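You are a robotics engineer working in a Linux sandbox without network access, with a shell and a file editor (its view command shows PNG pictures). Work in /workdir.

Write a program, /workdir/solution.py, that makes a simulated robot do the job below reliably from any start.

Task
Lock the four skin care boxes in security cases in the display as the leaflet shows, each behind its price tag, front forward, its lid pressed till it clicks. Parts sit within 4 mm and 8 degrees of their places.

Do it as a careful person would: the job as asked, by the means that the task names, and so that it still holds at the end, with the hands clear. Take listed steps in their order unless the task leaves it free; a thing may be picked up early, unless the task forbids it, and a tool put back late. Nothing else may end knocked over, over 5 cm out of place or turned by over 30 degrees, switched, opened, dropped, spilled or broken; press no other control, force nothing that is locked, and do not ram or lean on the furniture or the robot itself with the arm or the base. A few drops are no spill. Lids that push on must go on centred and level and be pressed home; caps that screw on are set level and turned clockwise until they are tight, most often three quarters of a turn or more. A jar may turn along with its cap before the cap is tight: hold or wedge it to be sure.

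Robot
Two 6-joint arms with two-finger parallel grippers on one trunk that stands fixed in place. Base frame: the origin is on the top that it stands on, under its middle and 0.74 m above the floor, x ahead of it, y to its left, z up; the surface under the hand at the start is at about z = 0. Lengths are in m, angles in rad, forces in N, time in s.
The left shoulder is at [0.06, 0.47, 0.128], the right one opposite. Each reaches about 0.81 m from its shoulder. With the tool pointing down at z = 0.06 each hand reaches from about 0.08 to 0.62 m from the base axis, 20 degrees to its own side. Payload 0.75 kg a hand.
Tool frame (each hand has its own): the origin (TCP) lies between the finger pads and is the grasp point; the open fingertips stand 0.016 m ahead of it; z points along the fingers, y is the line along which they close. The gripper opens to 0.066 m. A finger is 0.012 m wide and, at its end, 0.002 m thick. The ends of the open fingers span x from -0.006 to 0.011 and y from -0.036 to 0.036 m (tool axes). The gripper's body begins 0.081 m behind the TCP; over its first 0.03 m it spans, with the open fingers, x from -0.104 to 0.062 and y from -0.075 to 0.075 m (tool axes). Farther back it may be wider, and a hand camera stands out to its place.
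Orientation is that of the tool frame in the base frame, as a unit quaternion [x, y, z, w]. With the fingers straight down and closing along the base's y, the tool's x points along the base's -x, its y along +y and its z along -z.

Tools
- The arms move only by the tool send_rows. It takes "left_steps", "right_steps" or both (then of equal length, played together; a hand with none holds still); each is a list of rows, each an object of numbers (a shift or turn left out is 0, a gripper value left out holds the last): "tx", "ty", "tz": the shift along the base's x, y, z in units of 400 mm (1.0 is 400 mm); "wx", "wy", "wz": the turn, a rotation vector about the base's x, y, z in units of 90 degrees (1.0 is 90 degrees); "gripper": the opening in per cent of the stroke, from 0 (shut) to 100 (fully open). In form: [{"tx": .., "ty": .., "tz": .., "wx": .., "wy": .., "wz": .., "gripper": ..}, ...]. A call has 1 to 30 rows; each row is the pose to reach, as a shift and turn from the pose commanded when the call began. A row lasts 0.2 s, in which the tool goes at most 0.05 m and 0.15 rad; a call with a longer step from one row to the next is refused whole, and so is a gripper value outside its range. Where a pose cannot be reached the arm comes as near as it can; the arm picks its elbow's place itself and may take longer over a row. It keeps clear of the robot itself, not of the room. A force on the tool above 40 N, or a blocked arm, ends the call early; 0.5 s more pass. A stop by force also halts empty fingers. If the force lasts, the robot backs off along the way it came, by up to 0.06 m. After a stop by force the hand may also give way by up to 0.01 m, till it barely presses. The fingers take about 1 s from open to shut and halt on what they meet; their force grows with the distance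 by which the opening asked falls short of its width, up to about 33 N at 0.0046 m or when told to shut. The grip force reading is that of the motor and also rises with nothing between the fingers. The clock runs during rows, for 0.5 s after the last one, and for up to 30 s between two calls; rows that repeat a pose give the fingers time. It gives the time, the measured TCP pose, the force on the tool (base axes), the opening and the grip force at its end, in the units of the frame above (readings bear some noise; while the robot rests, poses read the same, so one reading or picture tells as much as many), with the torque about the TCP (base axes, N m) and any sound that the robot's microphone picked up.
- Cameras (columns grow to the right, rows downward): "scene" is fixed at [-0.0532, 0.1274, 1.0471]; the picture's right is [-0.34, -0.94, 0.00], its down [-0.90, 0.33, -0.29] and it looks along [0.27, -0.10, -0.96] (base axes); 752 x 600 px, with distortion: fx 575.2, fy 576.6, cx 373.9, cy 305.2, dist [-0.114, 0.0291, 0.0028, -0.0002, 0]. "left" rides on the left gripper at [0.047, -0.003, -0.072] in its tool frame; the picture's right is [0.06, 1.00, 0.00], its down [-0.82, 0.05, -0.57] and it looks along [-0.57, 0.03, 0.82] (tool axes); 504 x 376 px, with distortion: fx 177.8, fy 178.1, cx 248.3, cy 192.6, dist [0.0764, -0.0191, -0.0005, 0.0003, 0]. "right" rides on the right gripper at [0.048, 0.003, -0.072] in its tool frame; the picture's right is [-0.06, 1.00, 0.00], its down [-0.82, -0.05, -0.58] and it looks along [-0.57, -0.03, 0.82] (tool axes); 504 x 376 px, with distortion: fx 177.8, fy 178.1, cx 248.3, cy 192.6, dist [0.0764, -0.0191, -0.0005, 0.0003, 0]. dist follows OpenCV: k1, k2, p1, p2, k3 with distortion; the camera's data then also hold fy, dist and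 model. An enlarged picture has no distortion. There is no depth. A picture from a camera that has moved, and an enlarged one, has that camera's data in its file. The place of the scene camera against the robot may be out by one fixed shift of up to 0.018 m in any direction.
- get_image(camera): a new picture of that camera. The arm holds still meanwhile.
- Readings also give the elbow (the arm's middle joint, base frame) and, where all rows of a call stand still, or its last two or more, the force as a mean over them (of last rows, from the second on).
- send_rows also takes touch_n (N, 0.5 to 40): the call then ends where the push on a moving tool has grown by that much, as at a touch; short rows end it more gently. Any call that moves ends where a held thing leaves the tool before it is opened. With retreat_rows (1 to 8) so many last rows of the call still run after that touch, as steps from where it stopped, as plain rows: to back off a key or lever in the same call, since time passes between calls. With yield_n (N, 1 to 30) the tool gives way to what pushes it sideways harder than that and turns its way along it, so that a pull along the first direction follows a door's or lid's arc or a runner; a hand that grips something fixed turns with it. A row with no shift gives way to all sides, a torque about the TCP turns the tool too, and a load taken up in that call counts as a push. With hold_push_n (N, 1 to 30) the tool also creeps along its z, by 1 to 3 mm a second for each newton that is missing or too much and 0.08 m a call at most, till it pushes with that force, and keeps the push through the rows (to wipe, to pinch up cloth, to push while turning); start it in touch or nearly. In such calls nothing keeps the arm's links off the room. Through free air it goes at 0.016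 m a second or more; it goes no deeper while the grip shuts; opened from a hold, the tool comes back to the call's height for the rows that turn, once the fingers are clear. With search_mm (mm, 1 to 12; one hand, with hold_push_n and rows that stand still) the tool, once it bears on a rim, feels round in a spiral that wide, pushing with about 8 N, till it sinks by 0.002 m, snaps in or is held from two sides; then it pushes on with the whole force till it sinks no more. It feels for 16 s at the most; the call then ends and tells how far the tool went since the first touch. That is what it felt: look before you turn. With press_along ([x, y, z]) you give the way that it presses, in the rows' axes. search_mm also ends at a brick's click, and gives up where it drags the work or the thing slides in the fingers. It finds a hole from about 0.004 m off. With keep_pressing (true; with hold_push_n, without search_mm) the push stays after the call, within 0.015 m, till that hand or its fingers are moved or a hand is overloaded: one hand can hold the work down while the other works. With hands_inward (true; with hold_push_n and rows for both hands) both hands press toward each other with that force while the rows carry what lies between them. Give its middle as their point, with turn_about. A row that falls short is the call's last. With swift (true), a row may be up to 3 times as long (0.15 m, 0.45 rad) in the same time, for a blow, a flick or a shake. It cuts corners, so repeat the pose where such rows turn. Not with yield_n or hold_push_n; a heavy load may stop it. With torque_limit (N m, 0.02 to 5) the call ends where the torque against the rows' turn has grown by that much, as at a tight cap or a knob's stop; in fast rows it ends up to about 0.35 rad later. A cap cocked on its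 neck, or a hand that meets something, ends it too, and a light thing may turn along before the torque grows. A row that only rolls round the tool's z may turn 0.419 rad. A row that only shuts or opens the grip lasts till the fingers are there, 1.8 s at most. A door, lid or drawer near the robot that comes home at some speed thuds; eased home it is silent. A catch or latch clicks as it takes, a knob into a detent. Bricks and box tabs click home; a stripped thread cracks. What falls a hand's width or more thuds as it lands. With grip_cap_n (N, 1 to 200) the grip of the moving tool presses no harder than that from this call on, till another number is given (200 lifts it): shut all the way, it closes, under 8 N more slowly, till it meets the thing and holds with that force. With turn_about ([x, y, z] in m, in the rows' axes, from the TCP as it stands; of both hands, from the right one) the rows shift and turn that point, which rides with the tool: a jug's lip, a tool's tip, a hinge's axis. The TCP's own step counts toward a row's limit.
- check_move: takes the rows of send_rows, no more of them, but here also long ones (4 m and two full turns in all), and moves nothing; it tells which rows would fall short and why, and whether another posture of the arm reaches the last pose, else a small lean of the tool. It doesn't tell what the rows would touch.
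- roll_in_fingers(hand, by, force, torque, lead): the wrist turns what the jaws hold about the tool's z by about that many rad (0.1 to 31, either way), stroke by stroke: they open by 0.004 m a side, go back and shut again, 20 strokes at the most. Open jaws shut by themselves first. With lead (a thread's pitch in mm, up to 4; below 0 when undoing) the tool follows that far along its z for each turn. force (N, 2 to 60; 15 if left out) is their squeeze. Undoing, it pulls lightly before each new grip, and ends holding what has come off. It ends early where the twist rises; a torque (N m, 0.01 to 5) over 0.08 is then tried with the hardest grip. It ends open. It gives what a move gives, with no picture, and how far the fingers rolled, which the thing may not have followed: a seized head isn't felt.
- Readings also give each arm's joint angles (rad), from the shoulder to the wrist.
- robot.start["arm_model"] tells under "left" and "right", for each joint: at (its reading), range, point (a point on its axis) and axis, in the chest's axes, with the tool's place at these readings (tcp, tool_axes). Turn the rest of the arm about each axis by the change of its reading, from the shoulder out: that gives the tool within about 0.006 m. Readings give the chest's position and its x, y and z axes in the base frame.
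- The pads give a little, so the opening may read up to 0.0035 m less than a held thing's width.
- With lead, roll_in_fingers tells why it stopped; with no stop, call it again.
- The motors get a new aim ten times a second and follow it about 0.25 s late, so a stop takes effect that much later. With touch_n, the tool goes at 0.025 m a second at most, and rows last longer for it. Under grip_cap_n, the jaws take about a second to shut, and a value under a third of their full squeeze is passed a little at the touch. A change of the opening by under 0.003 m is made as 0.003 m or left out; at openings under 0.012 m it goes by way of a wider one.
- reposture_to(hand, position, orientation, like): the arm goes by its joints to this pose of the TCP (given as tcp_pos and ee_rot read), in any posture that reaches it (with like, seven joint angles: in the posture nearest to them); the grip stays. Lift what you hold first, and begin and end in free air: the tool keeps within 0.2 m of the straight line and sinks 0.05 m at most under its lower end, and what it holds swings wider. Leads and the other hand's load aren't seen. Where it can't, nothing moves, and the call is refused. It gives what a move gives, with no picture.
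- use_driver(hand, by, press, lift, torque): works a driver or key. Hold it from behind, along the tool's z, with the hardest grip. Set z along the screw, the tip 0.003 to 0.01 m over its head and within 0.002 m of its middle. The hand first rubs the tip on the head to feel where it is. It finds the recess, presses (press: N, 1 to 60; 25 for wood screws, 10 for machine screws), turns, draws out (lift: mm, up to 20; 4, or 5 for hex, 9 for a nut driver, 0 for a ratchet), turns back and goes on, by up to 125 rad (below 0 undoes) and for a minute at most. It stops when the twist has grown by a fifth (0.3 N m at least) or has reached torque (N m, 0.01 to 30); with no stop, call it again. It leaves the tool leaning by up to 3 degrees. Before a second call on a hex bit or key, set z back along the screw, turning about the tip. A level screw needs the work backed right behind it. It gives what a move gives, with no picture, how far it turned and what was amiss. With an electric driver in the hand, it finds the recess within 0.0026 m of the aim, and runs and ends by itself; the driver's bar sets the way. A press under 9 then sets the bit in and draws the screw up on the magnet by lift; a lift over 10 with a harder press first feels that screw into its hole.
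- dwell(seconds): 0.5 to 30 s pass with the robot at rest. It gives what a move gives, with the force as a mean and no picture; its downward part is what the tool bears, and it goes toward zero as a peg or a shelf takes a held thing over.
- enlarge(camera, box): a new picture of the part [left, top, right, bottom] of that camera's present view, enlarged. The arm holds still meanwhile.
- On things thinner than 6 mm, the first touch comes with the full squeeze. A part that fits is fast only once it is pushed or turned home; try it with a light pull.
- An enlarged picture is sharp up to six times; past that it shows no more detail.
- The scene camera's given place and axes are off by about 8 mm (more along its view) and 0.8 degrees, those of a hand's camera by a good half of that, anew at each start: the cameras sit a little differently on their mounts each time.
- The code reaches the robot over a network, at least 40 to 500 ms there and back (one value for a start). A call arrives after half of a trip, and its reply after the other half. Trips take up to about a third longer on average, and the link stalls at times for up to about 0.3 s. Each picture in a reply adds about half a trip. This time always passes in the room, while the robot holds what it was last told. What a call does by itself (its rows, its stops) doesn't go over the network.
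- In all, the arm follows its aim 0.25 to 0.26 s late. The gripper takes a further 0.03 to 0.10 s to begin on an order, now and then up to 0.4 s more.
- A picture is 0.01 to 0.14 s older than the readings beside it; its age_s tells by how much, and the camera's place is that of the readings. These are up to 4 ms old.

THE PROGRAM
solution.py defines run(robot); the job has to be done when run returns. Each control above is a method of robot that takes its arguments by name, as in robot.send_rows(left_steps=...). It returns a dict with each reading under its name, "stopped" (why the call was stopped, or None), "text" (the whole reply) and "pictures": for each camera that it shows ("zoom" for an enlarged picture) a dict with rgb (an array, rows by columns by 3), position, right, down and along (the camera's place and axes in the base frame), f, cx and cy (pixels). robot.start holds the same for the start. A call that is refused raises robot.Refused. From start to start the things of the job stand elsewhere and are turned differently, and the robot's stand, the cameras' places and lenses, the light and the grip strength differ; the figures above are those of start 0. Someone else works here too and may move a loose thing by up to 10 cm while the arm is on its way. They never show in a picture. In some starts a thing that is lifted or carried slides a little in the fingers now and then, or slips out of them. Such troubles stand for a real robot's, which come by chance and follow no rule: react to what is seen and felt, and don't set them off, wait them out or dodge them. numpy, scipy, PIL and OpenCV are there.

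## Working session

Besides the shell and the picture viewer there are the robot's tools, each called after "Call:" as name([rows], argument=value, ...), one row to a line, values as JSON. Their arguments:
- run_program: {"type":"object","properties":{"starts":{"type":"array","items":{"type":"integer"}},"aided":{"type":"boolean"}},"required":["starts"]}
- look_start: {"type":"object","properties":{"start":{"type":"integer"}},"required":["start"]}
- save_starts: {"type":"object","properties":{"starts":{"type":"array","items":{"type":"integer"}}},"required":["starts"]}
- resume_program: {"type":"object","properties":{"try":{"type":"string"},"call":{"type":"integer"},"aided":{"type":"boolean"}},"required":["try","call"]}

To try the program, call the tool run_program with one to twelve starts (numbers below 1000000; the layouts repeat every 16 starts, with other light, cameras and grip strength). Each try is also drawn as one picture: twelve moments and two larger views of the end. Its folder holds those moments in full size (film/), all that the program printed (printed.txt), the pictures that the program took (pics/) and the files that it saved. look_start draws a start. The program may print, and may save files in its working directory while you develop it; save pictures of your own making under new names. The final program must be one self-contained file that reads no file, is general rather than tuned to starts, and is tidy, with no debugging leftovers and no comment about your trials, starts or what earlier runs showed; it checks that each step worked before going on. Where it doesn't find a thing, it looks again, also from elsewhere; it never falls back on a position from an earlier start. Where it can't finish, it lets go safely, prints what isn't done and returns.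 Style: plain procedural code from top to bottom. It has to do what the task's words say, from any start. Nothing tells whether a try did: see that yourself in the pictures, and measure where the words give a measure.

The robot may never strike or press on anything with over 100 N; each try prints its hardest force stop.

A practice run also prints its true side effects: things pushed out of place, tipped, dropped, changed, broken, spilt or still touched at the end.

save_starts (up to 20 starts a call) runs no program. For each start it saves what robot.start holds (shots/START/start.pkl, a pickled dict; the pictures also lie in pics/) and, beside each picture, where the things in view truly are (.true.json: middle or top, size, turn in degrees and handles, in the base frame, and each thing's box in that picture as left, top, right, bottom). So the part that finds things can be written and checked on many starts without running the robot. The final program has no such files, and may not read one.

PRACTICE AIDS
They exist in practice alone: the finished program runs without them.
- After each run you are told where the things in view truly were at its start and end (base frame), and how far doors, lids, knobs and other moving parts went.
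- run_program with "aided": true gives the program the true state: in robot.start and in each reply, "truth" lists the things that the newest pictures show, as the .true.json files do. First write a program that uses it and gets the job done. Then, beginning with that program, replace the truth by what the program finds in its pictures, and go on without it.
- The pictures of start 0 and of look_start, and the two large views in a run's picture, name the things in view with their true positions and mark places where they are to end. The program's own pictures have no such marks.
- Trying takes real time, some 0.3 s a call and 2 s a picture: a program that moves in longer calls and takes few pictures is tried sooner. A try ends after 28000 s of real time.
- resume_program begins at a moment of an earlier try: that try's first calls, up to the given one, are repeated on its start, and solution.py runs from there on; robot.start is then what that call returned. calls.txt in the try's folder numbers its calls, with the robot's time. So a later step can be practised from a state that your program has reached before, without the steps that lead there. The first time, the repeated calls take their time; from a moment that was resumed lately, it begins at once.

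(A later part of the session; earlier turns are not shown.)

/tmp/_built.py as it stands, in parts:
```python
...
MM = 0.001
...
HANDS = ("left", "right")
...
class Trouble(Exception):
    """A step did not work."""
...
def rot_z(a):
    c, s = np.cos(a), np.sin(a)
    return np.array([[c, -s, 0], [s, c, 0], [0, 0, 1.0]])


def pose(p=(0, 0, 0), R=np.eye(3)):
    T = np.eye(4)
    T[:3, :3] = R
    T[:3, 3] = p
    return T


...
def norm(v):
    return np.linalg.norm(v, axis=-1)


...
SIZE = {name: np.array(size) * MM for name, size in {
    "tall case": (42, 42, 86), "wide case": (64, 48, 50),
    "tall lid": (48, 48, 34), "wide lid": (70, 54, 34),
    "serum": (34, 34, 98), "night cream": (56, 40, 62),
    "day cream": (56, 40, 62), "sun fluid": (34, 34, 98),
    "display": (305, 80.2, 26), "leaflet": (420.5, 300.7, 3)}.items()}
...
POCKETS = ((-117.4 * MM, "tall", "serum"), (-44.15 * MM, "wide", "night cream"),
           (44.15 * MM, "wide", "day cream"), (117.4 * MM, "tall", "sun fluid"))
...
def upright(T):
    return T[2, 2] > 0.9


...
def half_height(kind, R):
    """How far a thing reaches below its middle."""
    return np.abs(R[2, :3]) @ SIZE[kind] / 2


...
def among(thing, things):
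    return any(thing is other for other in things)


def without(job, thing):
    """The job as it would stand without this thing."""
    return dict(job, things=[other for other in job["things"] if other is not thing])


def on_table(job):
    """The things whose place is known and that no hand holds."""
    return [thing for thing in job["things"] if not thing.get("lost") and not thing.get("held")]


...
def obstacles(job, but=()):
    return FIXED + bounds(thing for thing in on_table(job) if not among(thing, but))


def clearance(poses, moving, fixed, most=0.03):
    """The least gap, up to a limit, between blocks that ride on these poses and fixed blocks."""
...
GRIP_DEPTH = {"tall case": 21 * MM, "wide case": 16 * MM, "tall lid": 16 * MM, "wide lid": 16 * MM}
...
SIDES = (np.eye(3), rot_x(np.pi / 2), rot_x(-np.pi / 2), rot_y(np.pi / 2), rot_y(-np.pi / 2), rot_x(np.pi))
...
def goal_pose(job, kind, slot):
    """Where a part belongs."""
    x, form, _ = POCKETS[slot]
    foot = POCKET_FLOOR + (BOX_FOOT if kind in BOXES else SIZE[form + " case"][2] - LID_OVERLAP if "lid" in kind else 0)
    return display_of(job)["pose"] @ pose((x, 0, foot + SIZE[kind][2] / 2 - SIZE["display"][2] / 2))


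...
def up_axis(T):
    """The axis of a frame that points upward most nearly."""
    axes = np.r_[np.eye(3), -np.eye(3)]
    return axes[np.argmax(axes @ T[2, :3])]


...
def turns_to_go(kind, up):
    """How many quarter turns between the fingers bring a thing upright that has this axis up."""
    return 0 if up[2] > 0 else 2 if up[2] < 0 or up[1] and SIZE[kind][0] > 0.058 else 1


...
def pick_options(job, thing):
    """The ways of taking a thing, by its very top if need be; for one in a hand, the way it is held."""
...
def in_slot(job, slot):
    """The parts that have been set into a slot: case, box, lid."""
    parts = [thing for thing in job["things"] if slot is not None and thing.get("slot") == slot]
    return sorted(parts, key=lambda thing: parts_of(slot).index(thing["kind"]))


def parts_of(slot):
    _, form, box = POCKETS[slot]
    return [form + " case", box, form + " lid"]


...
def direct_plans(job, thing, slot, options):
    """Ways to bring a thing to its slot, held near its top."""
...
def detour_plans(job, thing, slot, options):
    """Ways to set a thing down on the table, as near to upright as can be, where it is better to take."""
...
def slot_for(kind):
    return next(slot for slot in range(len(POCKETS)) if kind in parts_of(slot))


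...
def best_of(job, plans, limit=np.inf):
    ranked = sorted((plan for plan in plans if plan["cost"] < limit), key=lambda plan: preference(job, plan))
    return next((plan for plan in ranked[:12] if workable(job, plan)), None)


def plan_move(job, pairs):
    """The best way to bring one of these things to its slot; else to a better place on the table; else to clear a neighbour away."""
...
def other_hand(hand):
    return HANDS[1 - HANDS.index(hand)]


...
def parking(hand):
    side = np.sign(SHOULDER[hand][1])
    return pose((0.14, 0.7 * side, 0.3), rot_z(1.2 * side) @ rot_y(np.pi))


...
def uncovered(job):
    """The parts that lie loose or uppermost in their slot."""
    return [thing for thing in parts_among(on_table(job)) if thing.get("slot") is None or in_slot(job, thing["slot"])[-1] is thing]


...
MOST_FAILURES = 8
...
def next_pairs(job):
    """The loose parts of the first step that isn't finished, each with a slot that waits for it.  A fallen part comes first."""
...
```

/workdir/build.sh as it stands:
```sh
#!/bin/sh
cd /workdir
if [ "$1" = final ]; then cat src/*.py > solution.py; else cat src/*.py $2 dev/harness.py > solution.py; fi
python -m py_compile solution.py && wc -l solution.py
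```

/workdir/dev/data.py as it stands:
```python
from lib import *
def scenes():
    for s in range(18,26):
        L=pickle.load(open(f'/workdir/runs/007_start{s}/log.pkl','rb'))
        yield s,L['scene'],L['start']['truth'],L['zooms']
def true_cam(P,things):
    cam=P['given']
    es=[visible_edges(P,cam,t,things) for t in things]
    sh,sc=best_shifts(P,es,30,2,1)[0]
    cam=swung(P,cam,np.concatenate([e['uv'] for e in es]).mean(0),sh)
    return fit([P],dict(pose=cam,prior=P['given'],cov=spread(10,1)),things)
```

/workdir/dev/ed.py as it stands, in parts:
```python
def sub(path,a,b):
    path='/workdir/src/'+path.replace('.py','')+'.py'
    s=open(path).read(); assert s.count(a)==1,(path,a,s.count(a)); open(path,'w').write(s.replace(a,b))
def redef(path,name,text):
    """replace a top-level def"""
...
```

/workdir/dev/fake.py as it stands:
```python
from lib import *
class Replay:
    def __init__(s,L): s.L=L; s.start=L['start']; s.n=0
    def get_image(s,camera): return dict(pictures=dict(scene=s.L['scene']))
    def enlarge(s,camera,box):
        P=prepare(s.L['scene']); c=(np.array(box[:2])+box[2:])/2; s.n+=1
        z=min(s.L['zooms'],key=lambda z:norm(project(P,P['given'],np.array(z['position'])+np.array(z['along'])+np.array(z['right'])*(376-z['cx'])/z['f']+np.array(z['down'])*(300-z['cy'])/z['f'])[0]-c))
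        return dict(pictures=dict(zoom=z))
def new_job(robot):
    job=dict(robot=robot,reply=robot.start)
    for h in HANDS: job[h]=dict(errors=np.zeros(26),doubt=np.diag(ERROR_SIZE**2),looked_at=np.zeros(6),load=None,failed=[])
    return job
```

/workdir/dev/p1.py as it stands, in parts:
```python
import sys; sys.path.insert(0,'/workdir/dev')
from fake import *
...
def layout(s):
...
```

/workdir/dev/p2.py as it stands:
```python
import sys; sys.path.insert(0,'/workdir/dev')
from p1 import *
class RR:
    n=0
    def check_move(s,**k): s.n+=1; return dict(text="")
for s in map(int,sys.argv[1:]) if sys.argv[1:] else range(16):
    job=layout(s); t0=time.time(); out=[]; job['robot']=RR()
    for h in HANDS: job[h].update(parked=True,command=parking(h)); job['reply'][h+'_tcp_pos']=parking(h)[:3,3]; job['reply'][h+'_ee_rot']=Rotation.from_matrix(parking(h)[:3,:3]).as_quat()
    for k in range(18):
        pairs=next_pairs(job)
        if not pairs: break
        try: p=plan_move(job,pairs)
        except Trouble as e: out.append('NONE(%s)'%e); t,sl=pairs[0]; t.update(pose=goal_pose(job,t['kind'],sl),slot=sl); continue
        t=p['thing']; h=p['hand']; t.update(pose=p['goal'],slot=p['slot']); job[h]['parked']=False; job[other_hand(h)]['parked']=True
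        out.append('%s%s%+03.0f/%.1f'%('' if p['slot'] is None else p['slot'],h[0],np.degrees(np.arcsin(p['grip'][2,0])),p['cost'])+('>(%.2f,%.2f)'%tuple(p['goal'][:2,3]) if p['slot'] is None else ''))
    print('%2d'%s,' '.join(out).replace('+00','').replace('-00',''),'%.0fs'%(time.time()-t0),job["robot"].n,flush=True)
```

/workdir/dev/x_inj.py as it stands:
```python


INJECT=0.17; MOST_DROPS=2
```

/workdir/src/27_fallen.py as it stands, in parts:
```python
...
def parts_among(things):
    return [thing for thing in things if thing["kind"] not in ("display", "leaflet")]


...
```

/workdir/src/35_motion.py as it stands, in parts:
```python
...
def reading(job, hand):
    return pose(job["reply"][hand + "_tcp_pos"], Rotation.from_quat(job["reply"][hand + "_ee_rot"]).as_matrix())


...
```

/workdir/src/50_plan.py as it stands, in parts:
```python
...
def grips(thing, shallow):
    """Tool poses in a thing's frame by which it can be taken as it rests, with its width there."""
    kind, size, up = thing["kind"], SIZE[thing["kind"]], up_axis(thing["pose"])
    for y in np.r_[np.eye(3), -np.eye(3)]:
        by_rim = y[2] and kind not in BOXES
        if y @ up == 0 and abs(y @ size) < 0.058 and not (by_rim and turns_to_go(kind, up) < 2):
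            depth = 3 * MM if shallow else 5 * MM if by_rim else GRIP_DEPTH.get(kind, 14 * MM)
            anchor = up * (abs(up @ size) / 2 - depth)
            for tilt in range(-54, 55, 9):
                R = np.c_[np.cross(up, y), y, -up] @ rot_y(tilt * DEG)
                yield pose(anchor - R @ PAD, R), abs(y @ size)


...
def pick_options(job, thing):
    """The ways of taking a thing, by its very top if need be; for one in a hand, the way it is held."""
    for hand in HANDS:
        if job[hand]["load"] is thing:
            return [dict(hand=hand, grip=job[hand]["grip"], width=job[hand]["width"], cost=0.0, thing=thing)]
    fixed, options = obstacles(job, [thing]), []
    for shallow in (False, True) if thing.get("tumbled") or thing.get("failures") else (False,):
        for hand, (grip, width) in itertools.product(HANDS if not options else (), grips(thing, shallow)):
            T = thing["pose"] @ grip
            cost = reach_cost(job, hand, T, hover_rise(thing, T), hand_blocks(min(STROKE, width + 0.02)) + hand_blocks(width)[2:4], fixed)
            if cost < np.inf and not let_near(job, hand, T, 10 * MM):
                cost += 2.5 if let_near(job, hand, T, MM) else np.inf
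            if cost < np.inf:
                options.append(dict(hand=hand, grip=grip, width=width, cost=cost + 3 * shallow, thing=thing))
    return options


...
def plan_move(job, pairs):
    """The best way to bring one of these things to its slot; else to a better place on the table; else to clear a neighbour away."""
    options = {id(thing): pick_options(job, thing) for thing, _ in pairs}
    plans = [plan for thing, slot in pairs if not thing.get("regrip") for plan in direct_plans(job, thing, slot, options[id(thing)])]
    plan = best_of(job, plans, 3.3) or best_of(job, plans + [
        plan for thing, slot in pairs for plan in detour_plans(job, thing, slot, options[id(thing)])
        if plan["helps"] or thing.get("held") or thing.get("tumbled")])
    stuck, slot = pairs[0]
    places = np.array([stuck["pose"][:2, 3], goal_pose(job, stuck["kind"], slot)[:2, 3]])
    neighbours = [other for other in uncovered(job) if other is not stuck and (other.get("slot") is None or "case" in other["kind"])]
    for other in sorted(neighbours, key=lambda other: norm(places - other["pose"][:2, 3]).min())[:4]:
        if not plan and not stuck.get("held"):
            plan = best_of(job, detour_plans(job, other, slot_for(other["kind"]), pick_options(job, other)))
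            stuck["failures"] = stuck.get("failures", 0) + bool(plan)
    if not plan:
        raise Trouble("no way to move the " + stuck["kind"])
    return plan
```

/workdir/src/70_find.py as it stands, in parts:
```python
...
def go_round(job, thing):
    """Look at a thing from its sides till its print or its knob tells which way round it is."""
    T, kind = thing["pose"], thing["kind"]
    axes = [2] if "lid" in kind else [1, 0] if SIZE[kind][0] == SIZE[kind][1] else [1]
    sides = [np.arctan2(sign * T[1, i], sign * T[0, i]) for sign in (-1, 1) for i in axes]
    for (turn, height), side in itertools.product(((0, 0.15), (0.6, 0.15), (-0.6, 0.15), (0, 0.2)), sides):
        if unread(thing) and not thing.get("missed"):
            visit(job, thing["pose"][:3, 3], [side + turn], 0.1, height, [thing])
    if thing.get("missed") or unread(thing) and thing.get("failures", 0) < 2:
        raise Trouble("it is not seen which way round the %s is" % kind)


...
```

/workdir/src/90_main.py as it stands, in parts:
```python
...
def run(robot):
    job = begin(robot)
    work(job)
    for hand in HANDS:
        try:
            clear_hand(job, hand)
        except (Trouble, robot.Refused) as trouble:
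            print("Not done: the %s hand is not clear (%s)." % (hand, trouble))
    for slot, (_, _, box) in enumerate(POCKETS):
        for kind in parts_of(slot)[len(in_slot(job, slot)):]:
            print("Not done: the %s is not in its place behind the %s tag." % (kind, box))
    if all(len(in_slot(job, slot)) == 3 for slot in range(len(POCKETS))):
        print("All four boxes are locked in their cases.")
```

```bash
cd /workdir; grep -n "def unread" -A6 src/25_search.py; sed -i "s/    job=layout(s); t0=time.time(); out=\[\]; job\['robot'\]=RR()/    job=layout(s); t0=time.time(); out=[]; job['robot']=RR(); [t.update(read=True) for t in job['things']]/" dev/p2.py; (timeout 550 python dev/p2.py 0 1 2 3 4 5 6 7 > /tmp/p2a.txt &  timeout 550 python dev/p2.py 8 9 10 11 12 13 14 15 > /tmp/p2b.txt; wait); cat /tmp/p2a.txt /tmp/p2b.txt
```

```text
207:def unread(thing):
208-    """Whether a thing's outline leaves open which way round it is."""
209-    return not thing.get("read") and (thing["kind"] in BOXES or "lid" in thing["kind"] and thing.get("tumbled", False))
210-
211-
212-def read(picture, camera, thing, known):
213-    if unread(thing):
 0 2r/1.3 1l/2.0 0l/0.0 3r/0.0 1r/0.3 2l/0.4 0r-27/2.0 l/2.0>(0.10,0.00) 3r/0.0 2r/0.3 1l-09/1.2 0l/0.0 3r/0.0 8s 122
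 1 1r/1.3 2l/1.3 0l/0.0 3r/0.0 1r/0.3 2l/0.0 3l-27/1.7 0r-27/2.0 1l-09/0.3 2r/1.3 3r/0.0 0l/1.0 5s 107
 2 1l/1.3 2r/1.3 3r/0.0 0l/0.0 2l/0.1 1r-09/0.3 3l-27/2.0 r/2.0>(0.12,0.00) 0l/0.0 1l/0.0 2r/0.0 3r/0.0 0l/0.3 8s 72
 3 1l/1.3 2l/1.5 0l/0.0 3r/0.0 2l/0.0 1r-18/1.2 3l-18/0.9 0l-18/1.3 2r/0.0 1l/2.0 3r/0.0 0l/0.4 5s 69
 4 2r/1.3 3r/0.0 0l/0.0 1l/1.3 2l/0.4 1r-09/0.5 0l-18/1.4 3l-27/2.0 2r/0.0 1l-09/0.6 0l/0.0 3r/0.0 5s 38
 5 2l/1.3 0l/0.0 1l-18/2.9 3r/0.0 1r-18/1.2 0l-18/1.1 3l-36/2.9 l/2.0>(0.40,0.18) 2l/0.0 1l/0.0 2r/0.0 3r/0.0 0l/0.3 7s 201
 6 2l/1.4 1l/2.0 0l/0.0 3r/0.0 1r-09/0.3 3l-27/2.0 0r-36/2.7 l/2.5>(0.14,0.00) 2l/0.2 1l/0.0 2r/0.0 0l/0.3 6s 47
 7 1l/1.3 2r/1.3 3r/0.0 0l/0.0 2l/0.0 1r-18/1.2 3l-18/0.9 0l-27/2.0 1l/0.0 2r/0.0 3r/0.0 0l/0.0 5s 47
 8 2r/1.3 3r/0.0 1l/2.5 0l/0.1 2l/0.3 1r-18/1.2 3l-18/0.9 r/2.0>(0.12,0.00) 0l/0.0 1l/0.0 2r/0.0 3r/0.0 0l/0.0 7s 74
 9 1r/1.3 2l-09/2.1 0l/0.0 3r/0.0 1r/0.0 2r-09/0.5 0r-18/1.4 l/2.0>(0.12,0.00) 3r/0.0 1r/0.0 2l-09/0.9 0l/0.4 3r/1.3 8s 143
10 1r/1.3 2l/1.4 0l/0.0 3r/0.0 1r/0.3 2l/0.4 3l-27/1.7 0r-27/2.0 2r/0.0 1l-09/1.0 0l/0.0 3r/0.0 6s 329
11 1r/2.1 3r/0.0 0l/0.0 2l/1.3 2l/0.0 1r/1.5 3l-27/1.7 0r-27/2.0 2r/0.0 1l/0.0 0l/0.0 3r/0.0 5s 144
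12 1l/1.3 2r/1.3 3r/0.0 0l/0.0 1r/0.0 2l-09/0.8 0r-18/0.9 3l-36/2.8 1r-09/0.9 2l+09/1.8 0l/0.0 3r/0.0 5s 192
13 2r/1.3 1l/1.3 0l/0.0 3r/0.0 1r/0.0 2r-09/0.8 0r-18/1.4 l/2.0>(0.12,0.00) 3r/0.0 2r/0.0 1l/0.0 0l/0.0 3r/0.0 8s 89
14 1l/1.3 2r/1.3 3r/0.0 0l/0.0 1r/0.0 2r/0.0 3l-36/2.8 r/2.6>(0.08,-0.08) 0l/0.6 1l/0.0 2r/1.3 3r/0.0 0l/0.0 13s 218
15 2r/1.3 3r/0.0 0l/0.0 1l+09/3.2 2l/0.0 1r-18/1.2 3l-18/0.9 0l-36/3.2 1l/0.1 2r-09/0.3 0l/0.2 4s 48
```

```bash
cd /workdir; cat > dev/p4.py <<'EOF'
import sys; sys.path.insert(0,'/workdir/dev')
from p1 import *
class RR:
    n=0
    def check_move(s,**k): s.n+=1; return dict(text="")
def step(job,out=None):
    pairs=next_pairs(job)
    if not pairs: return None
    p=plan_move(job,pairs)
    t=p['thing']; h=p['hand']; t.update(pose=p['goal'],slot=p['slot'],tumbled=not upright(p['goal'])); job[h]['parked']=False; job[other_hand(h)]['parked']=True
    t['failures']=t.get('failures',0)+(not p.get('helps',True))
    if out is not None: out.append('%s:%s%s%+03.0f/%.1f'%(''.join(w[0] for w in t['kind'].split()),'' if p['slot'] is None else p['slot'],h[0],np.degrees(np.arcsin(p['grip'][2,0])),p['cost'])+('>(%.2f,%.2f)t%d'%(*p['goal'][:2,3],turns_to_go(t['kind'],up_axis(p['goal']))) if p['slot'] is None else ''))
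    return p
for seed in range(int(sys.argv[1]),int(sys.argv[2])):
    rng=np.random.default_rng(seed); s=int(rng.integers(16))
    job=layout(s); t0=time.time(); out=[]; job['robot']=RR(); [t.update(read=True) for t in job['things']]
    for h in HANDS: job[h].update(parked=True,command=parking(h)); job['reply'][h+'_tcp_pos']=parking(h)[:3,3]; job['reply'][h+'_ee_rot']=Rotation.from_matrix(parking(h)[:3,:3]).as_quat()
    for k in range(int(rng.integers(11))): step(job)
    pairs=next_pairs(job)
    if not pairs: continue
    t,sl=pairs[0]; a,b=t['pose'][:3,3].copy(),goal_pose(job,t['kind'],sl)[:3,3]
    for _ in range(200):
        R=rot_z(rng.uniform(0,7))@SIDES[int(rng.integers(1,6))]
        p=a+(b-a)*rng.uniform(0,1)+rng.normal(0,0.04,3); p[2]=half_height(t['kind'],R)
        T=pose(p,R)
        if clearance([T],[(pose(),SIZE[t['kind']])],obstacles(job,[t])[1:])>0.001: break
    t.update(pose=T,tumbled=True,failures=1); t0=time.time(); ok=False
    head='%3d L%-2d %-11s (%.2f,%.2f) t%d gap%.0f'%(seed,s,t['kind'],p[0],p[1],turns_to_go(t['kind'],up_axis(T)),clearance([T],[(pose(),SIZE[t['kind']])],obstacles(job,[t])[1:])/MM)
    for k in range(9):
        try: p=step(job,out)
        except Trouble as e: out.append('NONE'); t['failures']+=1
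        if t.get('slot') is not None: ok=True; break
    print('ok  ' if ok else 'FAIL',head,' '.join(out).replace('+00','').replace('-00',''),'%.0fs'%(time.time()-t0),flush=True)
EOF
(timeout 560 python dev/p4.py 0 20 > /tmp/p4a.txt 2>&1 &  timeout 560 python dev/p4.py 20 40 > /tmp/p4b.txt 2>&1; wait); cat /tmp/p4a.txt /tmp/p4b.txt | cut -c1-260
```

```text
ok     0 L13 sun fluid   (0.41,0.30) t1 gap30 sf:l+45/6.1>(0.16,0.04)t0 sf:3r/0.0 2s
FAIL   1 L7  serum       (0.20,-0.08) t1 gap5 tc:l/2.0>(0.14,0.14)t0 tc:0l/0.0 tc:l/2.0>(0.14,0.14)t0 tc:0l/0.0 tc:l/2.0>(0.14,0.14)t0 tc:0l/0.0 nc:1r-18/1.2 sf:3l-18/0.9 tc:l/2.0>(0.14,0.14)t0 15s
ok     2 L13 tall case   (0.31,0.29) t2 gap30 tc:l-45/7.5>(0.32,0.30)t1 tc:l-45/5.7>(0.32,0.30)t0 tc:3r/0.0 tc:0l/0.0 7s
ok     3 L12 tall case   (0.23,0.15) t1 gap11 tc:l+90/8.7>(0.20,0.20)t1 tc:l+45/6.2>(0.24,0.28)t0 wc:1l/1.3 wc:2r/1.3 tc:3r/0.0 tc:0l/0.0 9s
ok     4 L11 tall lid    (0.01,0.16) t2 gap30 tl:l-36/7.6>(0.14,0.24)t1 tl:l-54/5.7>(0.10,0.22)t0 tl:3r/0.0 tl:0l/0.0 6s
ok     5 L10 tall lid    (0.27,0.22) t1 gap29 tl:l+72/6.8>(0.30,0.24)t1 tl:l-54/5.7>(0.30,0.24)t0 wl:2r/0.0 wl:1l-09/1.0 tl:3r/0.0 tl:0l/0.0 6s
ok     6 L7  serum       (0.16,-0.03) t2 gap30 s:l-36/10.2>(0.04,0.20)t1 s:l-45/5.7>(0.04,0.18)t0 nc:1r-18/1.2 sf:3l-18/0.9 s:0l/0.0 4s
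ok     7 L15 serum       (0.21,-0.13) t1 gap22 s:r-81/6.0>(0.24,-0.18)t1 s:r-45/5.7>(0.16,-0.04)t0 sf:3l-18/0.9 s:0l/0.0 4s
ok     8 L11 wide case   (0.36,0.22) t2 gap30 wc:l/3.8>(0.36,0.22)t2 wc:l/7.5>(0.36,0.30)t1 wc:l-45/9.5>(0.34,-0.10)t0 wc:2r/1.3 3s
ok     9 L6  tall lid    (0.36,0.18) t1 gap24 tl:l-54/6.0>(0.38,0.26)t0 wl:1l/0.0 wl:2r/0.0 tl:0l/0.0 3s
ok    10 L12 tall lid    (0.08,0.13) t1 gap30 tl:l-81/4.2>(0.08,0.14)t1 tl:l-45/5.7>(0.08,0.14)t0 tl:3r/0.0 tl:0l/0.0 6s
ok    11 L2  tall case   (0.36,0.35) t1 gap22 tc:l+54/5.7>(0.36,0.40)t0 wc:2r/1.3 tc:3r/0.0 tc:0l/0.0 4s
ok    12 L9  tall case   (0.38,0.24) t1 gap30 tc:l-90/3.8>(0.34,0.28)t1 tc:l+45/5.7>(0.34,0.28)t0 tc:3r/0.0 tc:0l/0.0 8s
ok    13 L14 tall lid    (0.24,0.17) t1 gap30 tl:l+90/3.8>(0.20,0.20)t1 tl:l+36/5.7>(0.20,0.20)t0 wl:1l/0.0 wl:2r/1.3 tl:3r/0.0 tl:0l/0.0 7s
ok    14 L2  tall lid    (0.16,0.25) t1 gap30 tl:l+90/3.8>(0.16,0.24)t1 tl:l-45/5.7>(0.16,0.24)t0 wl:1l/0.0 wl:2r/0.0 tl:3r/0.0 tl:0l/0.0 6s
ok    15 L14 serum       (0.06,-0.20) t1 gap20 s:r+81/4.2>(0.22,-0.28)t1 s:r+45/5.9>(0.26,-0.04)t0 s:0l/0.2 3s
ok    16 L8  serum       (0.30,-0.18) t1 gap30 s:r-90/3.8>(0.28,-0.18)t1 s:r+45/6.6>(0.10,-0.06)t0 sf:3l-18/0.9 s:0l/0.1 3s
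ok    17 L11 tall lid    (0.04,0.15) t1 gap30 tl:l-54/6.0>(0.08,0.18)t0 wl:1l/0.0 tl:3r/0.0 tl:0l/0.0 3s
ok    18 L14 serum       (0.06,-0.12) t1 gap26 s:r+81/5.4>(0.28,-0.12)t1 s:r+45/6.0>(0.26,-0.06)t0 nc:1r/0.0 dc:2r/1.5 s:0l-09/0.5 4s
ok    19 L9  serum       (0.25,-0.32) t1 gap4 s:r+54/9.4>(0.06,-0.10)t0 nc:1r/0.0 dc:2r-09/0.5 s:0r-27/1.7 1s
ok    20 L14 tall case   (0.24,0.31) t1 gap30 tc:l+81/4.2>(0.30,0.38)t1 tc:l-45/5.7>(0.30,0.38)t0 tc:0l/0.0 4s
ok    21 L4  tall lid    (0.23,0.23) t1 gap30 tl:l-81/4.4>(0.28,0.26)t1 tl:l-45/5.7>(0.28,0.26)t0 wl:1l/0.0 wl:2r/0.0 tl:3r/0.0 tl:0l/0.0 6s
ok    22 L12 serum       (0.09,-0.12) t1 gap30 s:r-54/6.5>(0.30,-0.04)t0 nc:1r-09/1.2 dc:2l-09/2.7 s:0l-09/0.5 2s
ok    23 L0  sun fluid   (0.29,0.27) t1 gap12 sf:l-54/5.7>(0.30,0.00)t0 sf:3r/0.0 1s
ok    24 L6  tall case   (0.31,-0.18) t1 gap16 tc:r+90/8.7>(0.36,-0.28)t1 tc:r-45/5.7>(0.36,-0.28)t0 tc:3r/0.0 4s
ok    25 L8  tall case   (0.40,0.38) t1 gap2 tc:l+72/5.9>(0.14,0.16)t1 tc:l-45/5.7>(0.14,0.16)t0 wc:1l/2.5 tc:3r/0.0 tc:0l/0.0 8s
ok    26 L13 serum       (0.15,-0.18) t2 gap30 s:r-45/7.5>(0.08,-0.16)t1 s:r+45/5.9>(0.16,-0.04)t0 dc:2r-09/0.8 s:0l/0.0 3s
ok    27 L0  sun fluid   (0.29,0.24) t2 gap30 sf:l-45/7.5>(0.34,0.28)t1 sf:l+45/5.7>(0.30,0.00)t0 sf:3r/0.0 3s
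ok    28 L10 tall lid    (0.24,0.28) t2 gap30 tl:l-36/7.6>(0.34,0.32)t1 tl:l-54/7.6>(0.34,0.32)t0 wl:1l-09/1.0 tl:3r/0.0 tl:0l/0.0 5s
ok    29 L14 tall case   (0.25,0.23) t1 gap12 tl:l+09/4.0>(0.16,0.18)t0 tc:l-90/3.8>(0.36,0.40)t1 tc:l+45/5.7>(0.36,0.40)t0 wc:1l/1.3 wc:2r/1.3 tc:3r/0.0 tc:0l/0.0 12s
ok    30 L1  tall case   (0.25,0.33) t1 gap30 tc:l+45/5.7>(0.26,0.32)t0 tc:3r/0.0 tc:0l/0.0 5s
ok    31 L8  tall lid    (0.30,0.26) t1 gap19 tl:l-54/7.7>(0.30,0.30)t0 wl:1l/0.0 wl:2r/0.0 tl:3r/0.0 tl:0l/0.0 4s
ok    32 L14 tall case   (0.30,0.23) t2 gap30 tc:l-45/7.5>(0.30,0.38)t1 tc:l-45/5.7>(0.30,0.38)t0 wc:2r/1.3 tc:3r/0.0 tc:0l/0.0 8s
ok    33 L14 serum       (0.01,-0.08) t2 gap6 s:r-45/9.7>(0.24,-0.26)t1 s:r+45/7.6>(0.26,-0.06)t0 nc:1r/0.0 dc:2r/1.5 s:0l-09/0.3 4s
ok    34 L1  tall case   (0.28,0.21) t1 gap3 tc:l+54/7.3>(0.28,0.32)t0 wc:1l/1.3 wc:2r/1.3 tc:3r/0.0 tc:0l/0.0 5s
ok    35 L1  tall case   (0.24,-0.24) t1 gap30 tc:r+90/3.8>(0.30,-0.24)t1 tc:r+45/5.7>(0.24,-0.24)t0 tc:3r/0.0 4s
ok    36 L6  tall case   (0.36,0.25) t1 gap9 dc:l-09/2.3>(0.14,0.00)t0 tl:l+09/4.1>(0.42,0.34)t0 tc:l+54/6.3>(0.20,0.24)t0 wc:1l/1.3 tc:3r/0.0 tc:0l/0.0 9s
ok    37 L2  serum       (0.32,-0.20) t1 gap11 s:r+45/7.1>(0.16,-0.04)t0 s:0l/0.0 1s
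ok    38 L3  serum       (0.18,0.00) t1 gap8 s:l-54/9.2>(0.04,0.16)t1 s:l-45/5.7>(0.04,0.16)t0 nc:1r-18/1.2 sf:3l-18/0.9 s:0l/0.0 4s
ok    39 L15 serum       (0.16,-0.15) t1 gap30 s:r-90/3.8>(0.20,-0.18)t1 s:r-45/6.0>(0.10,-0.06)t0 nc:1r-18/1.2 sf:3l-18/0.9 s:0l/0.1 4s
```

```bash
cd /workdir; cat dev/ed.py; python - <<'EOF'
import sys; sys.path.insert(0,'/workdir/dev')
from ed import *
redef('90_main','next_pairs','''def next_pairs(job):
    """The loose parts of the first step that isn't finished, each with a slot that waits for it.  A fallen part comes first."""
    loose = [thing for thing in job["things"] if thing.get("held")] or [
        thing for thing in parts_among(on_table(job)) if thing.get("slot") is None and thing.get("failures", 0) < MOST_FAILURES]
    fallen = [thing for thing in loose if thing.get("tumbled") and thing.get("failures", 0) < 4]
    for things, step in itertools.product((fallen, loose), range(3)):
        pairs = [(thing, slot) for thing in things for slot in range(len(POCKETS)) if waits_for(job, slot) == thing["kind"] == parts_of(slot)[step]]
        if pairs:
            return pairs
        if things is fallen and step == 2 and fallen:
            return [(fallen[0], slot_for(fallen[0]["kind"]))]
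    return []
''')
EOF
grep -n "def parts_among" -A3 src/*.py; cat src/27_fallen.py
```

```text
def sub(path,a,b):
    path='/workdir/src/'+path.replace('.py','')+'.py'
    s=open(path).read(); assert s.count(a)==1,(path,a,s.count(a)); open(path,'w').write(s.replace(a,b))
def redef(path,name,text):
    """replace a top-level def"""
    import re
    path='/workdir/src/'+path.replace('.py','')+'.py'; s=open(path).read()
    m=re.search(r'^def %s\(.*?(?=^\S|\Z)'%name,s,re.S|re.M) if False else None
    a=s.index('def %s('%name); assert a==0 or s[a-1]=='\n'
    m=re.search(r'\n\n\n(?=\S)|\Z',s[a:]); b=a+m.start()
    open(path,'w').write(s[:a]+text.strip('\n')+('\n' if b==len(s) else '')+s[b:] if text else s[:a]+s[b:].lstrip('\n'))
src/27_fallen.py:15:def parts_among(things):
src/27_fallen.py-16-    return [thing for thing in things if thing["kind"] not in ("display", "leaflet")]
src/27_fallen.py-17-
src/27_fallen.py-18-


# ---------------------------------------------------------------- finding a thing that fell or was moved

def silhouettes(picture, camera, things, margin):
    """The pixels that these things cover, with a margin."""
    covered = np.zeros_like(picture["free"])
    for thing in things:
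        corners = np.array(list(itertools.product((-0.5, 0.5), repeat=3))) * (SIZE[thing["kind"]] + 2 * margin)
        uv = project(picture, camera, place(thing["pose"], corners))[0]
        cv2.fillConvexPoly(covered, cv2.convexHull(np.rint(uv).astype(np.int32)), 1)
    return covered


def parts_among(things):
    return [thing for thing in things if thing["kind"] not in ("display", "leaflet")]


def without_parts(picture, camera, things):
    """The picture's colours with the parts painted out."""
    covered = silhouettes(picture, camera, parts_among(things), 7 * MM)
    return cv2.inpaint(np.clip(picture["rgb"], 0, 255).astype(np.uint8), covered, 5, cv2.INPAINT_TELEA).astype(np.float32)


def robot_cover(job, picture):
    """The pixels of a scene picture that the arms or the post may cover."""
    covered, chains = np.zeros_like(picture["free"]), [(np.array([np.zeros(3), 0.4 * UP, 0.8 * UP]), 0.025)]
    for hand in HANDS:
        elbow, wrist, T, _ = links(hand, joints_now(job, hand))
        chains.append((np.array([SHOULDER[hand], elbow, wrist, T[:3, 3]]), 0.06))
    for chain, radius in chains:
        for uv, depth in zip(*project(picture, job["scene"]["pose"], np.linspace(chain[:-1], chain[1:], 12).reshape(-1, 3))):
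            if depth > 0.1:
                cv2.circle(covered, np.rint(uv).astype(int).tolist(), int(radius * picture["f"] / depth), 1, -1)
    return covered


def unexplained(job, picture):
    """The pixels of a scene picture that differ from the bare table and that neither a known thing nor the robot covers."""
    now, bare = [cv2.GaussianBlur(rgb, (0, 0), 1) + 15 for rgb in (picture["rgb"], job["bare"])]
    ratio = np.log(now / bare)
    ratio -= np.median(ratio, axis=(0, 1))
    light = ratio.mean(axis=-1)
    changed = ((light < -0.45) | (light > 0.25) | (norm(ratio - light[..., None]) > 0.08)).astype(np.uint8)
    covered = silhouettes(picture, job["scene"]["pose"], parts_among(on_table(job)), 3 * MM) | robot_cover(job, picture)
    return cv2.morphologyEx(changed & picture["free"] & (1 - covered), cv2.MORPH_OPEN, np.ones((2, 2), np.uint8))


def changed_patches(picture, camera, changed, size):
    """The largest patches of changed pixels over the table that a thing of this size could make, each as its pixels."""
    uv = np.argwhere(changed)[:, ::-1].astype(float)
    spots = np.array([sighted(picture, camera, at, 0.03) for at in uv]).reshape(-1, 3)
    inside = np.all((spots[:, :2] > TABLE[0, 0, :2]) & (spots[:, :2] < TABLE[-1, -1, :2]), axis=1)
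    uv, patches = uv[inside], []
    while len(uv) > 25 and len(patches) < 4:
        trials = uv[::len(uv) // 200 + 1]
        radius = 0.6 * size * picture["f"] / norm(spots[inside].mean(axis=0) - camera[:3, 3])
        middle = trials[np.argmax([(norm(uv - at) < radius).sum() for at in trials])]
        near = norm(uv - uv[norm(uv - middle) < 1.3 * radius].mean(axis=0)) < 1.3 * radius
        patches += [uv[near]] * bool(near.sum() > 25)
        uv = uv[~near] if near.sum() > 25 else uv[:0]
    return patches


def attitudes(kind):
    """Turns, some 15 degrees apart, that cover the ways in which a thing can lie."""
    period, turns = 90 if SIZE[kind][0] == SIZE[kind][1] else 180, []
    for lean in range(0, 91 if kind in BOXES else 181, 15):
        count = max(1, round(period * np.sin(lean * DEG) / 15))
        for roll, turn in itertools.product(np.arange(count) * period / count, range(0, 360 if lean % 180 else period, 15)):
            turns.append(rot_z(turn * DEG) @ rot_x(lean * DEG) @ rot_z(roll * DEG))
    return turns


def flat(T):
    return np.abs(T[2, :3]).max() > 0.998


def half_height(kind, R):
    """How far a thing reaches below its middle."""
    return np.abs(R[2, :3]) @ SIZE[kind] / 2


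def over_display(job, point):
    return np.all(np.abs(place(inverse(display_of(job)["pose"]), point)[:2]) < SIZE["display"][:2] / 2 + 3 * MM)


def poses_near(job, zoom, kind, spot, turns):
    """Fits of a thing near a spot in an enlarged picture: flat on the table or on the display, or aslant at any height."""
    eye, known = job["scene"]["pose"], on_table(job)
    uv, depth = project(zoom, eye, spot)
    radius, guesses, fits = 0.42 * SIZE[kind].max() * zoom["f"] / depth, [], []
    for R in turns:
        thing = dict(kind=kind, tumbled=True, pose=pose(sighted(zoom, eye, uv, half_height(kind, R) + 0.012), R))
        shifts = best_shifts(zoom, [visible_edges(zoom, eye, thing)], radius, max(1, round(radius / 10)), 1)
        guesses += [(score, uv + shift, R) for shift, score in shifts]
    for _, at, R in sorted(guesses, key=lambda guess: -guess[0])[:8 + len(turns) // 40]:
        for level in (0, SIZE["display"][2]) if flat(R) else (0.02,):
            thing = dict(kind=kind, tumbled=True, aslant=not flat(R), cov=resting(20, 15) if flat(R) else spread(15, 12),
                         pose=pose(sighted(zoom, eye, at, half_height(kind, R) + level), R))
            if thing["aslant"]:
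                thing["pose"] = fit([zoom], steady(eye), [thing], (10, 8, 5, 3))[1][0]["pose"]
                fits += fit([zoom], steady(eye), [thing], (9, 6, 4, 3, 2, 2))[1]
            elif (level > 0) == over_display(job, thing["pose"][:3, 3]):
                thing = fit([zoom], steady(eye), [thing], (9, 6, 4, 3, 2, 2), known)[1][0]
                fits += [] if any(overlap(thing, other) for other in known) else [thing]
    return fits


def rated(zoom, eye, thing, covers):
    """A fit with its merit: by its edges, by its colour and by the share of the changed pixels that it covers."""
    colour = min(1, 0.55 + filled(zoom, eye, thing, []) * 0.9) * (filled(zoom, eye, thing, []) > 0.1)
    merit = thing["support"] * min(1, thing["seen"] / 20) * colour * min(1, 0.2 + covers)
    return dict(thing, merit=merit - 0.06 * thing["aslant"], zoom=zoom)


def fits_in_scene(job, picture, kind, enough):
    """The poses in which the scene camera may show a missing thing, the likeliest first.  The search ends at a merit that is enough."""
    eye, known, fits = job["scene"]["pose"], on_table(job), []
    for slot in seats_for(job, kind):
        thing = dict(kind=kind, aslant=False, pose=goal_pose(job, kind, slot), cov=resting(2, 3))
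        zoom = enlarged(job, picture, thing["pose"][:3, 3], 4.5)
        fits.append(rated(zoom, eye, fit([zoom], steady(eye), [thing], (9, 6, 4, 3, 2), known)[1][0], 1))
    patches = changed_patches(picture, eye, unexplained(job, picture), SIZE[kind].max())
    patches += [np.argwhere(silhouettes(picture, eye, [other], 0))[:, ::-1] for other in known if other.get("missed")]
    patches = [(patch.astype(int), sighted(picture, eye, patch.mean(axis=0), 0.03)) for patch in patches if len(patch)]
    zooms = [enlarged(job, picture, spot, 4.5) for _, spot in patches]
    for aslant, ((patch, spot), zoom) in itertools.product((False, True), zip(patches, zooms)):
        if not aslant or max([thing["merit"] for thing in fits] + [0]) < enough:
            for thing in poses_near(job, zoom, kind, spot, [R for R in attitudes(kind) if flat(R) != aslant]):
                fits.append(rated(zoom, eye, thing, silhouettes(picture, eye, [thing], 3 * MM)[patch[:, 1], patch[:, 0]].mean()))
    distinct = []
    for thing in sorted(fits, key=lambda thing: -thing["merit"] - 0.15 * (not thing["aslant"])):
        if thing["merit"] > 0.3 and not any(within(thing["pose"], other["pose"], kind, 6 * MM, 8 * DEG) for other in distinct):
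            distinct.append(thing)
    return sorted(distinct[:6], key=lambda thing: -thing["merit"])


def turned_like(T, like, kind):
    """Among the poses that give a thing the same outline, the one that is turned most like another."""
    return min((T @ S for S in symmetries(kind, kind in BOXES)), key=lambda T: norm(offset(T, like)[3:]))


def within(T, other, kind, shift, turn):
    d = offset(turned_like(T, other, kind), other)
    return norm(d[:3]) < shift and norm(d[3:]) < turn


def cross_checked(job, picture, camera, guess):
    """A fit in the scene camera's picture, refined and rated anew in a hand camera's, which tells its distance."""
    ray, kind = unit(guess["pose"][:3, 3] - job["scene"]["pose"][:3, 3]), guess["kind"]
    loose = spread(1.5, 5)
    loose[:3, :3] += np.outer(ray, ray) * (10 * MM) ** 2
    starts = [] if guess["aslant"] else [dict(guess, cov=resting(2, 3))]
    starts += [dict(guess, pose=shifted(guess["pose"], ray * depth), cov=loose, aslant=True) for depth in np.arange(-96, 37, 12) * MM]
    fits = [fit([picture], camera, [start], (8, 5, 3, 2, 2), on_table(job))[1][0] for start in starts
            if start["pose"][2, 3] > half_height(kind, start["pose"]) - 8 * MM]
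    most = max([thing["seen"] for thing in fits] + [20])
    for thing in fits:
        thing["support"] *= min(1, thing["seen"] / (0.5 * most))
        thing["merit"] = (guess["merit"] + thing["support"] - 0.12 * thing["aslant"]) / 2
    return max(fits, key=lambda thing: thing["merit"], default=dict(guess, merit=0))
```

```bash
cd /workdir; python - <<'EOF'
import sys; sys.path.insert(0,'/workdir/dev')
from ed import *
redef('90_main','next_pairs','''def next_pairs(job):
    """The parts to move next, each with a slot that lacks it: a held one, a fallen one, else those of the first step that isn't finished."""
    loose = [thing for thing in parts_among(on_table(job)) if thing.get("slot") is None and thing.get("failures", 0) < MOST_FAILURES]
    urgent = [thing for thing in job["things"] if thing.get("held")]
    urgent += [thing for thing in loose if thing.get("tumbled") and thing.get("failures", 0) < 4]
    if urgent:
        return [(urgent[0], slot) for slot in range(len(POCKETS)) if urgent[0]["kind"] in lacking(job, slot)]
    pairs = [(thing, slot) for slot in range(len(POCKETS)) for thing in loose if lacking(job, slot)[:1] == [thing["kind"]]]
    step = min([len(in_slot(job, slot)) for _, slot in pairs], default=None)
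    return [(thing, slot) for thing, slot in pairs if len(in_slot(job, slot)) == step]
''')
redef('50_plan','seats_for','''def lacking(job, slot):
    return parts_of(slot)[len(in_slot(job, slot)):]


def seats_for(job, kind):
    """The slots that wait for a part of this size."""
    return [slot for slot in range(len(POCKETS)) for part in lacking(job, slot)[:1] if np.array_equal(SIZE[part], SIZE[kind])]
''')
sub('50_plan','''    plans = [plan for thing, slot in pairs if not thing.get("regrip") for plan in direct_plans(job, thing, slot, options[id(thing)])]
''','''    due = [(thing, slot) for thing, slot in pairs if lacking(job, slot)[0] == thing["kind"] and not thing.get("regrip")]
    plans = [plan for thing, slot in due for plan in direct_plans(job, thing, slot, options[id(thing)])]
''')
sub('90_main','''        for kind in parts_of(slot)[len(in_slot(job, slot)):]:''','''        for kind in lacking(job, slot):''')
sub('90_main','''    if all(len(in_slot(job, slot)) == 3 for slot in range(len(POCKETS))):''','''    if not any(lacking(job, slot) for slot in range(len(POCKETS))):''')
EOF
timeout 200 python dev/p4.py 1 3; ./build.sh dev dev/x_inj.py
```

```text
FAIL   1 L7  serum       (0.20,-0.08) t1 gap5 tc:l/2.0>(0.14,0.14)t0 tc:r/2.0>(0.12,0.00)t0 wc:l/4.7>(0.40,0.16)t0 wc:1l/1.3 tc:0l/0.0 tc:3r/0.0 nc:1r-18/1.2 sf:3l-18/0.9 tc:l/2.0>(0.14,0.14)t0 13s
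ok     2 L13 tall case   (0.31,0.29) t2 gap30 tc:l-45/7.5>(0.32,0.30)t1 tc:l-45/5.7>(0.32,0.30)t0 tc:3r/0.0 tc:0l/0.0 7s
2149 solution.py
```

```bash
cd /workdir; python - <<'EOF'
import sys; sys.path.insert(0,'/workdir/dev')
from ed import *
sub('50_plan','''            depth = 3 * MM if shallow else 5 * MM if by_rim else GRIP_DEPTH.get(kind, 14 * MM)
''','''            depth = (5 * MM if by_rim else GRIP_DEPTH.get(kind, 14 * MM), 3 * MM, -4.5 * MM)[shallow]
''')
sub('50_plan','''    """Tool poses in a thing's frame by which it can be taken as it rests, with its width there."""''','''    """Tool poses in a thing's frame by which it can be taken as it rests, with its width there: deep, shallow or by the fingertips."""''')
sub('50_plan','''    for shallow in (False, True) if thing.get("tumbled") or thing.get("failures") else (False,):''','''    for shallow in range(3 if thing.get("tumbled") or thing.get("failures") else 1):''')
sub('50_plan','''    for other in sorted(neighbours, key=lambda other: norm(places - other["pose"][:2, 3]).min())[:4]:
        if not plan and not stuck.get("held"):
''','''    cleared = dict(job, things=[thing for thing in job["things"] if not among(thing, neighbours)])
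    for other in sorted(neighbours, key=lambda other: norm(places - other["pose"][:2, 3]).min())[:4]:
        if not plan and not stuck.get("held") and pick_options(cleared, stuck):
''')
EOF
timeout 200 python dev/p4.py 1 2; ./build.sh dev dev/x_inj.py
```

```text
ok     1 L7  serum       (0.20,-0.08) t1 gap5 tc:l/2.0>(0.14,0.14)t0 tc:r/2.0>(0.12,0.00)t0 s:r+90/11.8>(0.18,-0.16)t1 s:r-45/6.0>(0.12,-0.08)t0 tc:3r/0.0 tc:0l/0.0 nc:1r-18/1.2 sf:3l-18/0.9 s:0l-09/0.5 11s
2150 solution.py
```

```bash
cd /workdir; python - <<'EOF'
import sys; sys.path.insert(0,'/workdir/dev')
from ed import *
redef('50_plan','plan_move','''def clearing_plan(job, stuck, slot):
    """A way to set aside a part that keeps a thing from being taken or from its slot."""
    places = np.array([stuck["pose"][:2, 3], goal_pose(job, stuck["kind"], slot)[:2, 3]])
    movable = [other for other in uncovered(job) if other is not stuck and (other.get("slot") is None or "case" in other["kind"])]
    if stuck.get("held") or not pick_options(dict(job, things=[thing for thing in job["things"] if not among(thing, movable)]), stuck):
        return None
    stuck["failures"] = stuck.get("failures", 0) + 1
    movable.sort(key=lambda other: (not pick_options(without(job, other), stuck), norm(places - other["pose"][:2, 3]).min()))
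    plans = (best_of(job, detour_plans(job, other, slot_for(other["kind"]), pick_options(job, other))) for other in movable[:4])
    return next(filter(None, plans), None)


def plan_move(job, pairs):
    """The best way to bring one of these things to its slot; else to a better place on the table; else to clear a neighbour away."""
    options = {id(thing): pick_options(job, thing) for thing, _ in pairs}
    due = [(thing, slot) for thing, slot in pairs if lacking(job, slot)[0] == thing["kind"] and not thing.get("regrip")]
    plans = [plan for thing, slot in due for plan in direct_plans(job, thing, slot, options[id(thing)])]
    plan = best_of(job, plans, 3.3) or best_of(job, plans + [
        plan for thing, slot in pairs for plan in detour_plans(job, thing, slot, options[id(thing)])
        if plan["helps"] or thing.get("held") or thing.get("tumbled")]) or clearing_plan(job, *pairs[0])
    if not plan:
        raise Trouble("no way to move the " + pairs[0][0]["kind"])
    return plan
''')
EOF
timeout 200 python dev/p4.py 1 2;timeout 200 python dev/p4.py 29 30; timeout 200 python dev/p4.py 36 37; ./build.sh dev dev/x_inj.py
```

```text
ok     1 L7  serum       (0.20,-0.08) t1 gap5 tc:r/2.0>(0.12,0.00)t0 s:r+90/11.8>(0.18,-0.16)t1 s:r-45/6.0>(0.12,-0.08)t0 tc:3r/0.0 nc:1r-18/1.2 sf:3l-18/0.9 s:0l-09/0.5 8s
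ok    29 L14 tall case   (0.25,0.23) t1 gap12 tc:l-54/13.8>(0.26,0.28)t0 wc:1l/1.3 wc:2r/1.3 tc:3r/0.0 tc:0l/0.0 6s
ok    36 L6  tall case   (0.36,0.25) t1 gap9 tc:l+90/11.8>(0.38,0.30)t1 tc:l-45/5.7>(0.38,0.30)t0 wc:1l/2.0 tc:3r/0.0 tc:0l/0.0 7s
2154 solution.py
```

```bash
cd /workdir; python - <<'EOF'
import sys; sys.path.insert(0,'/workdir/dev')
from ed import *
sub('50_plan','''            for tilt in range(-54, 55, 9):''','''            for tilt in range(-54, 55, 9) if depth > 0 else [0]:''')
EOF
./build.sh dev dev/x_inj.py
```

```text
2154 solution.py
```

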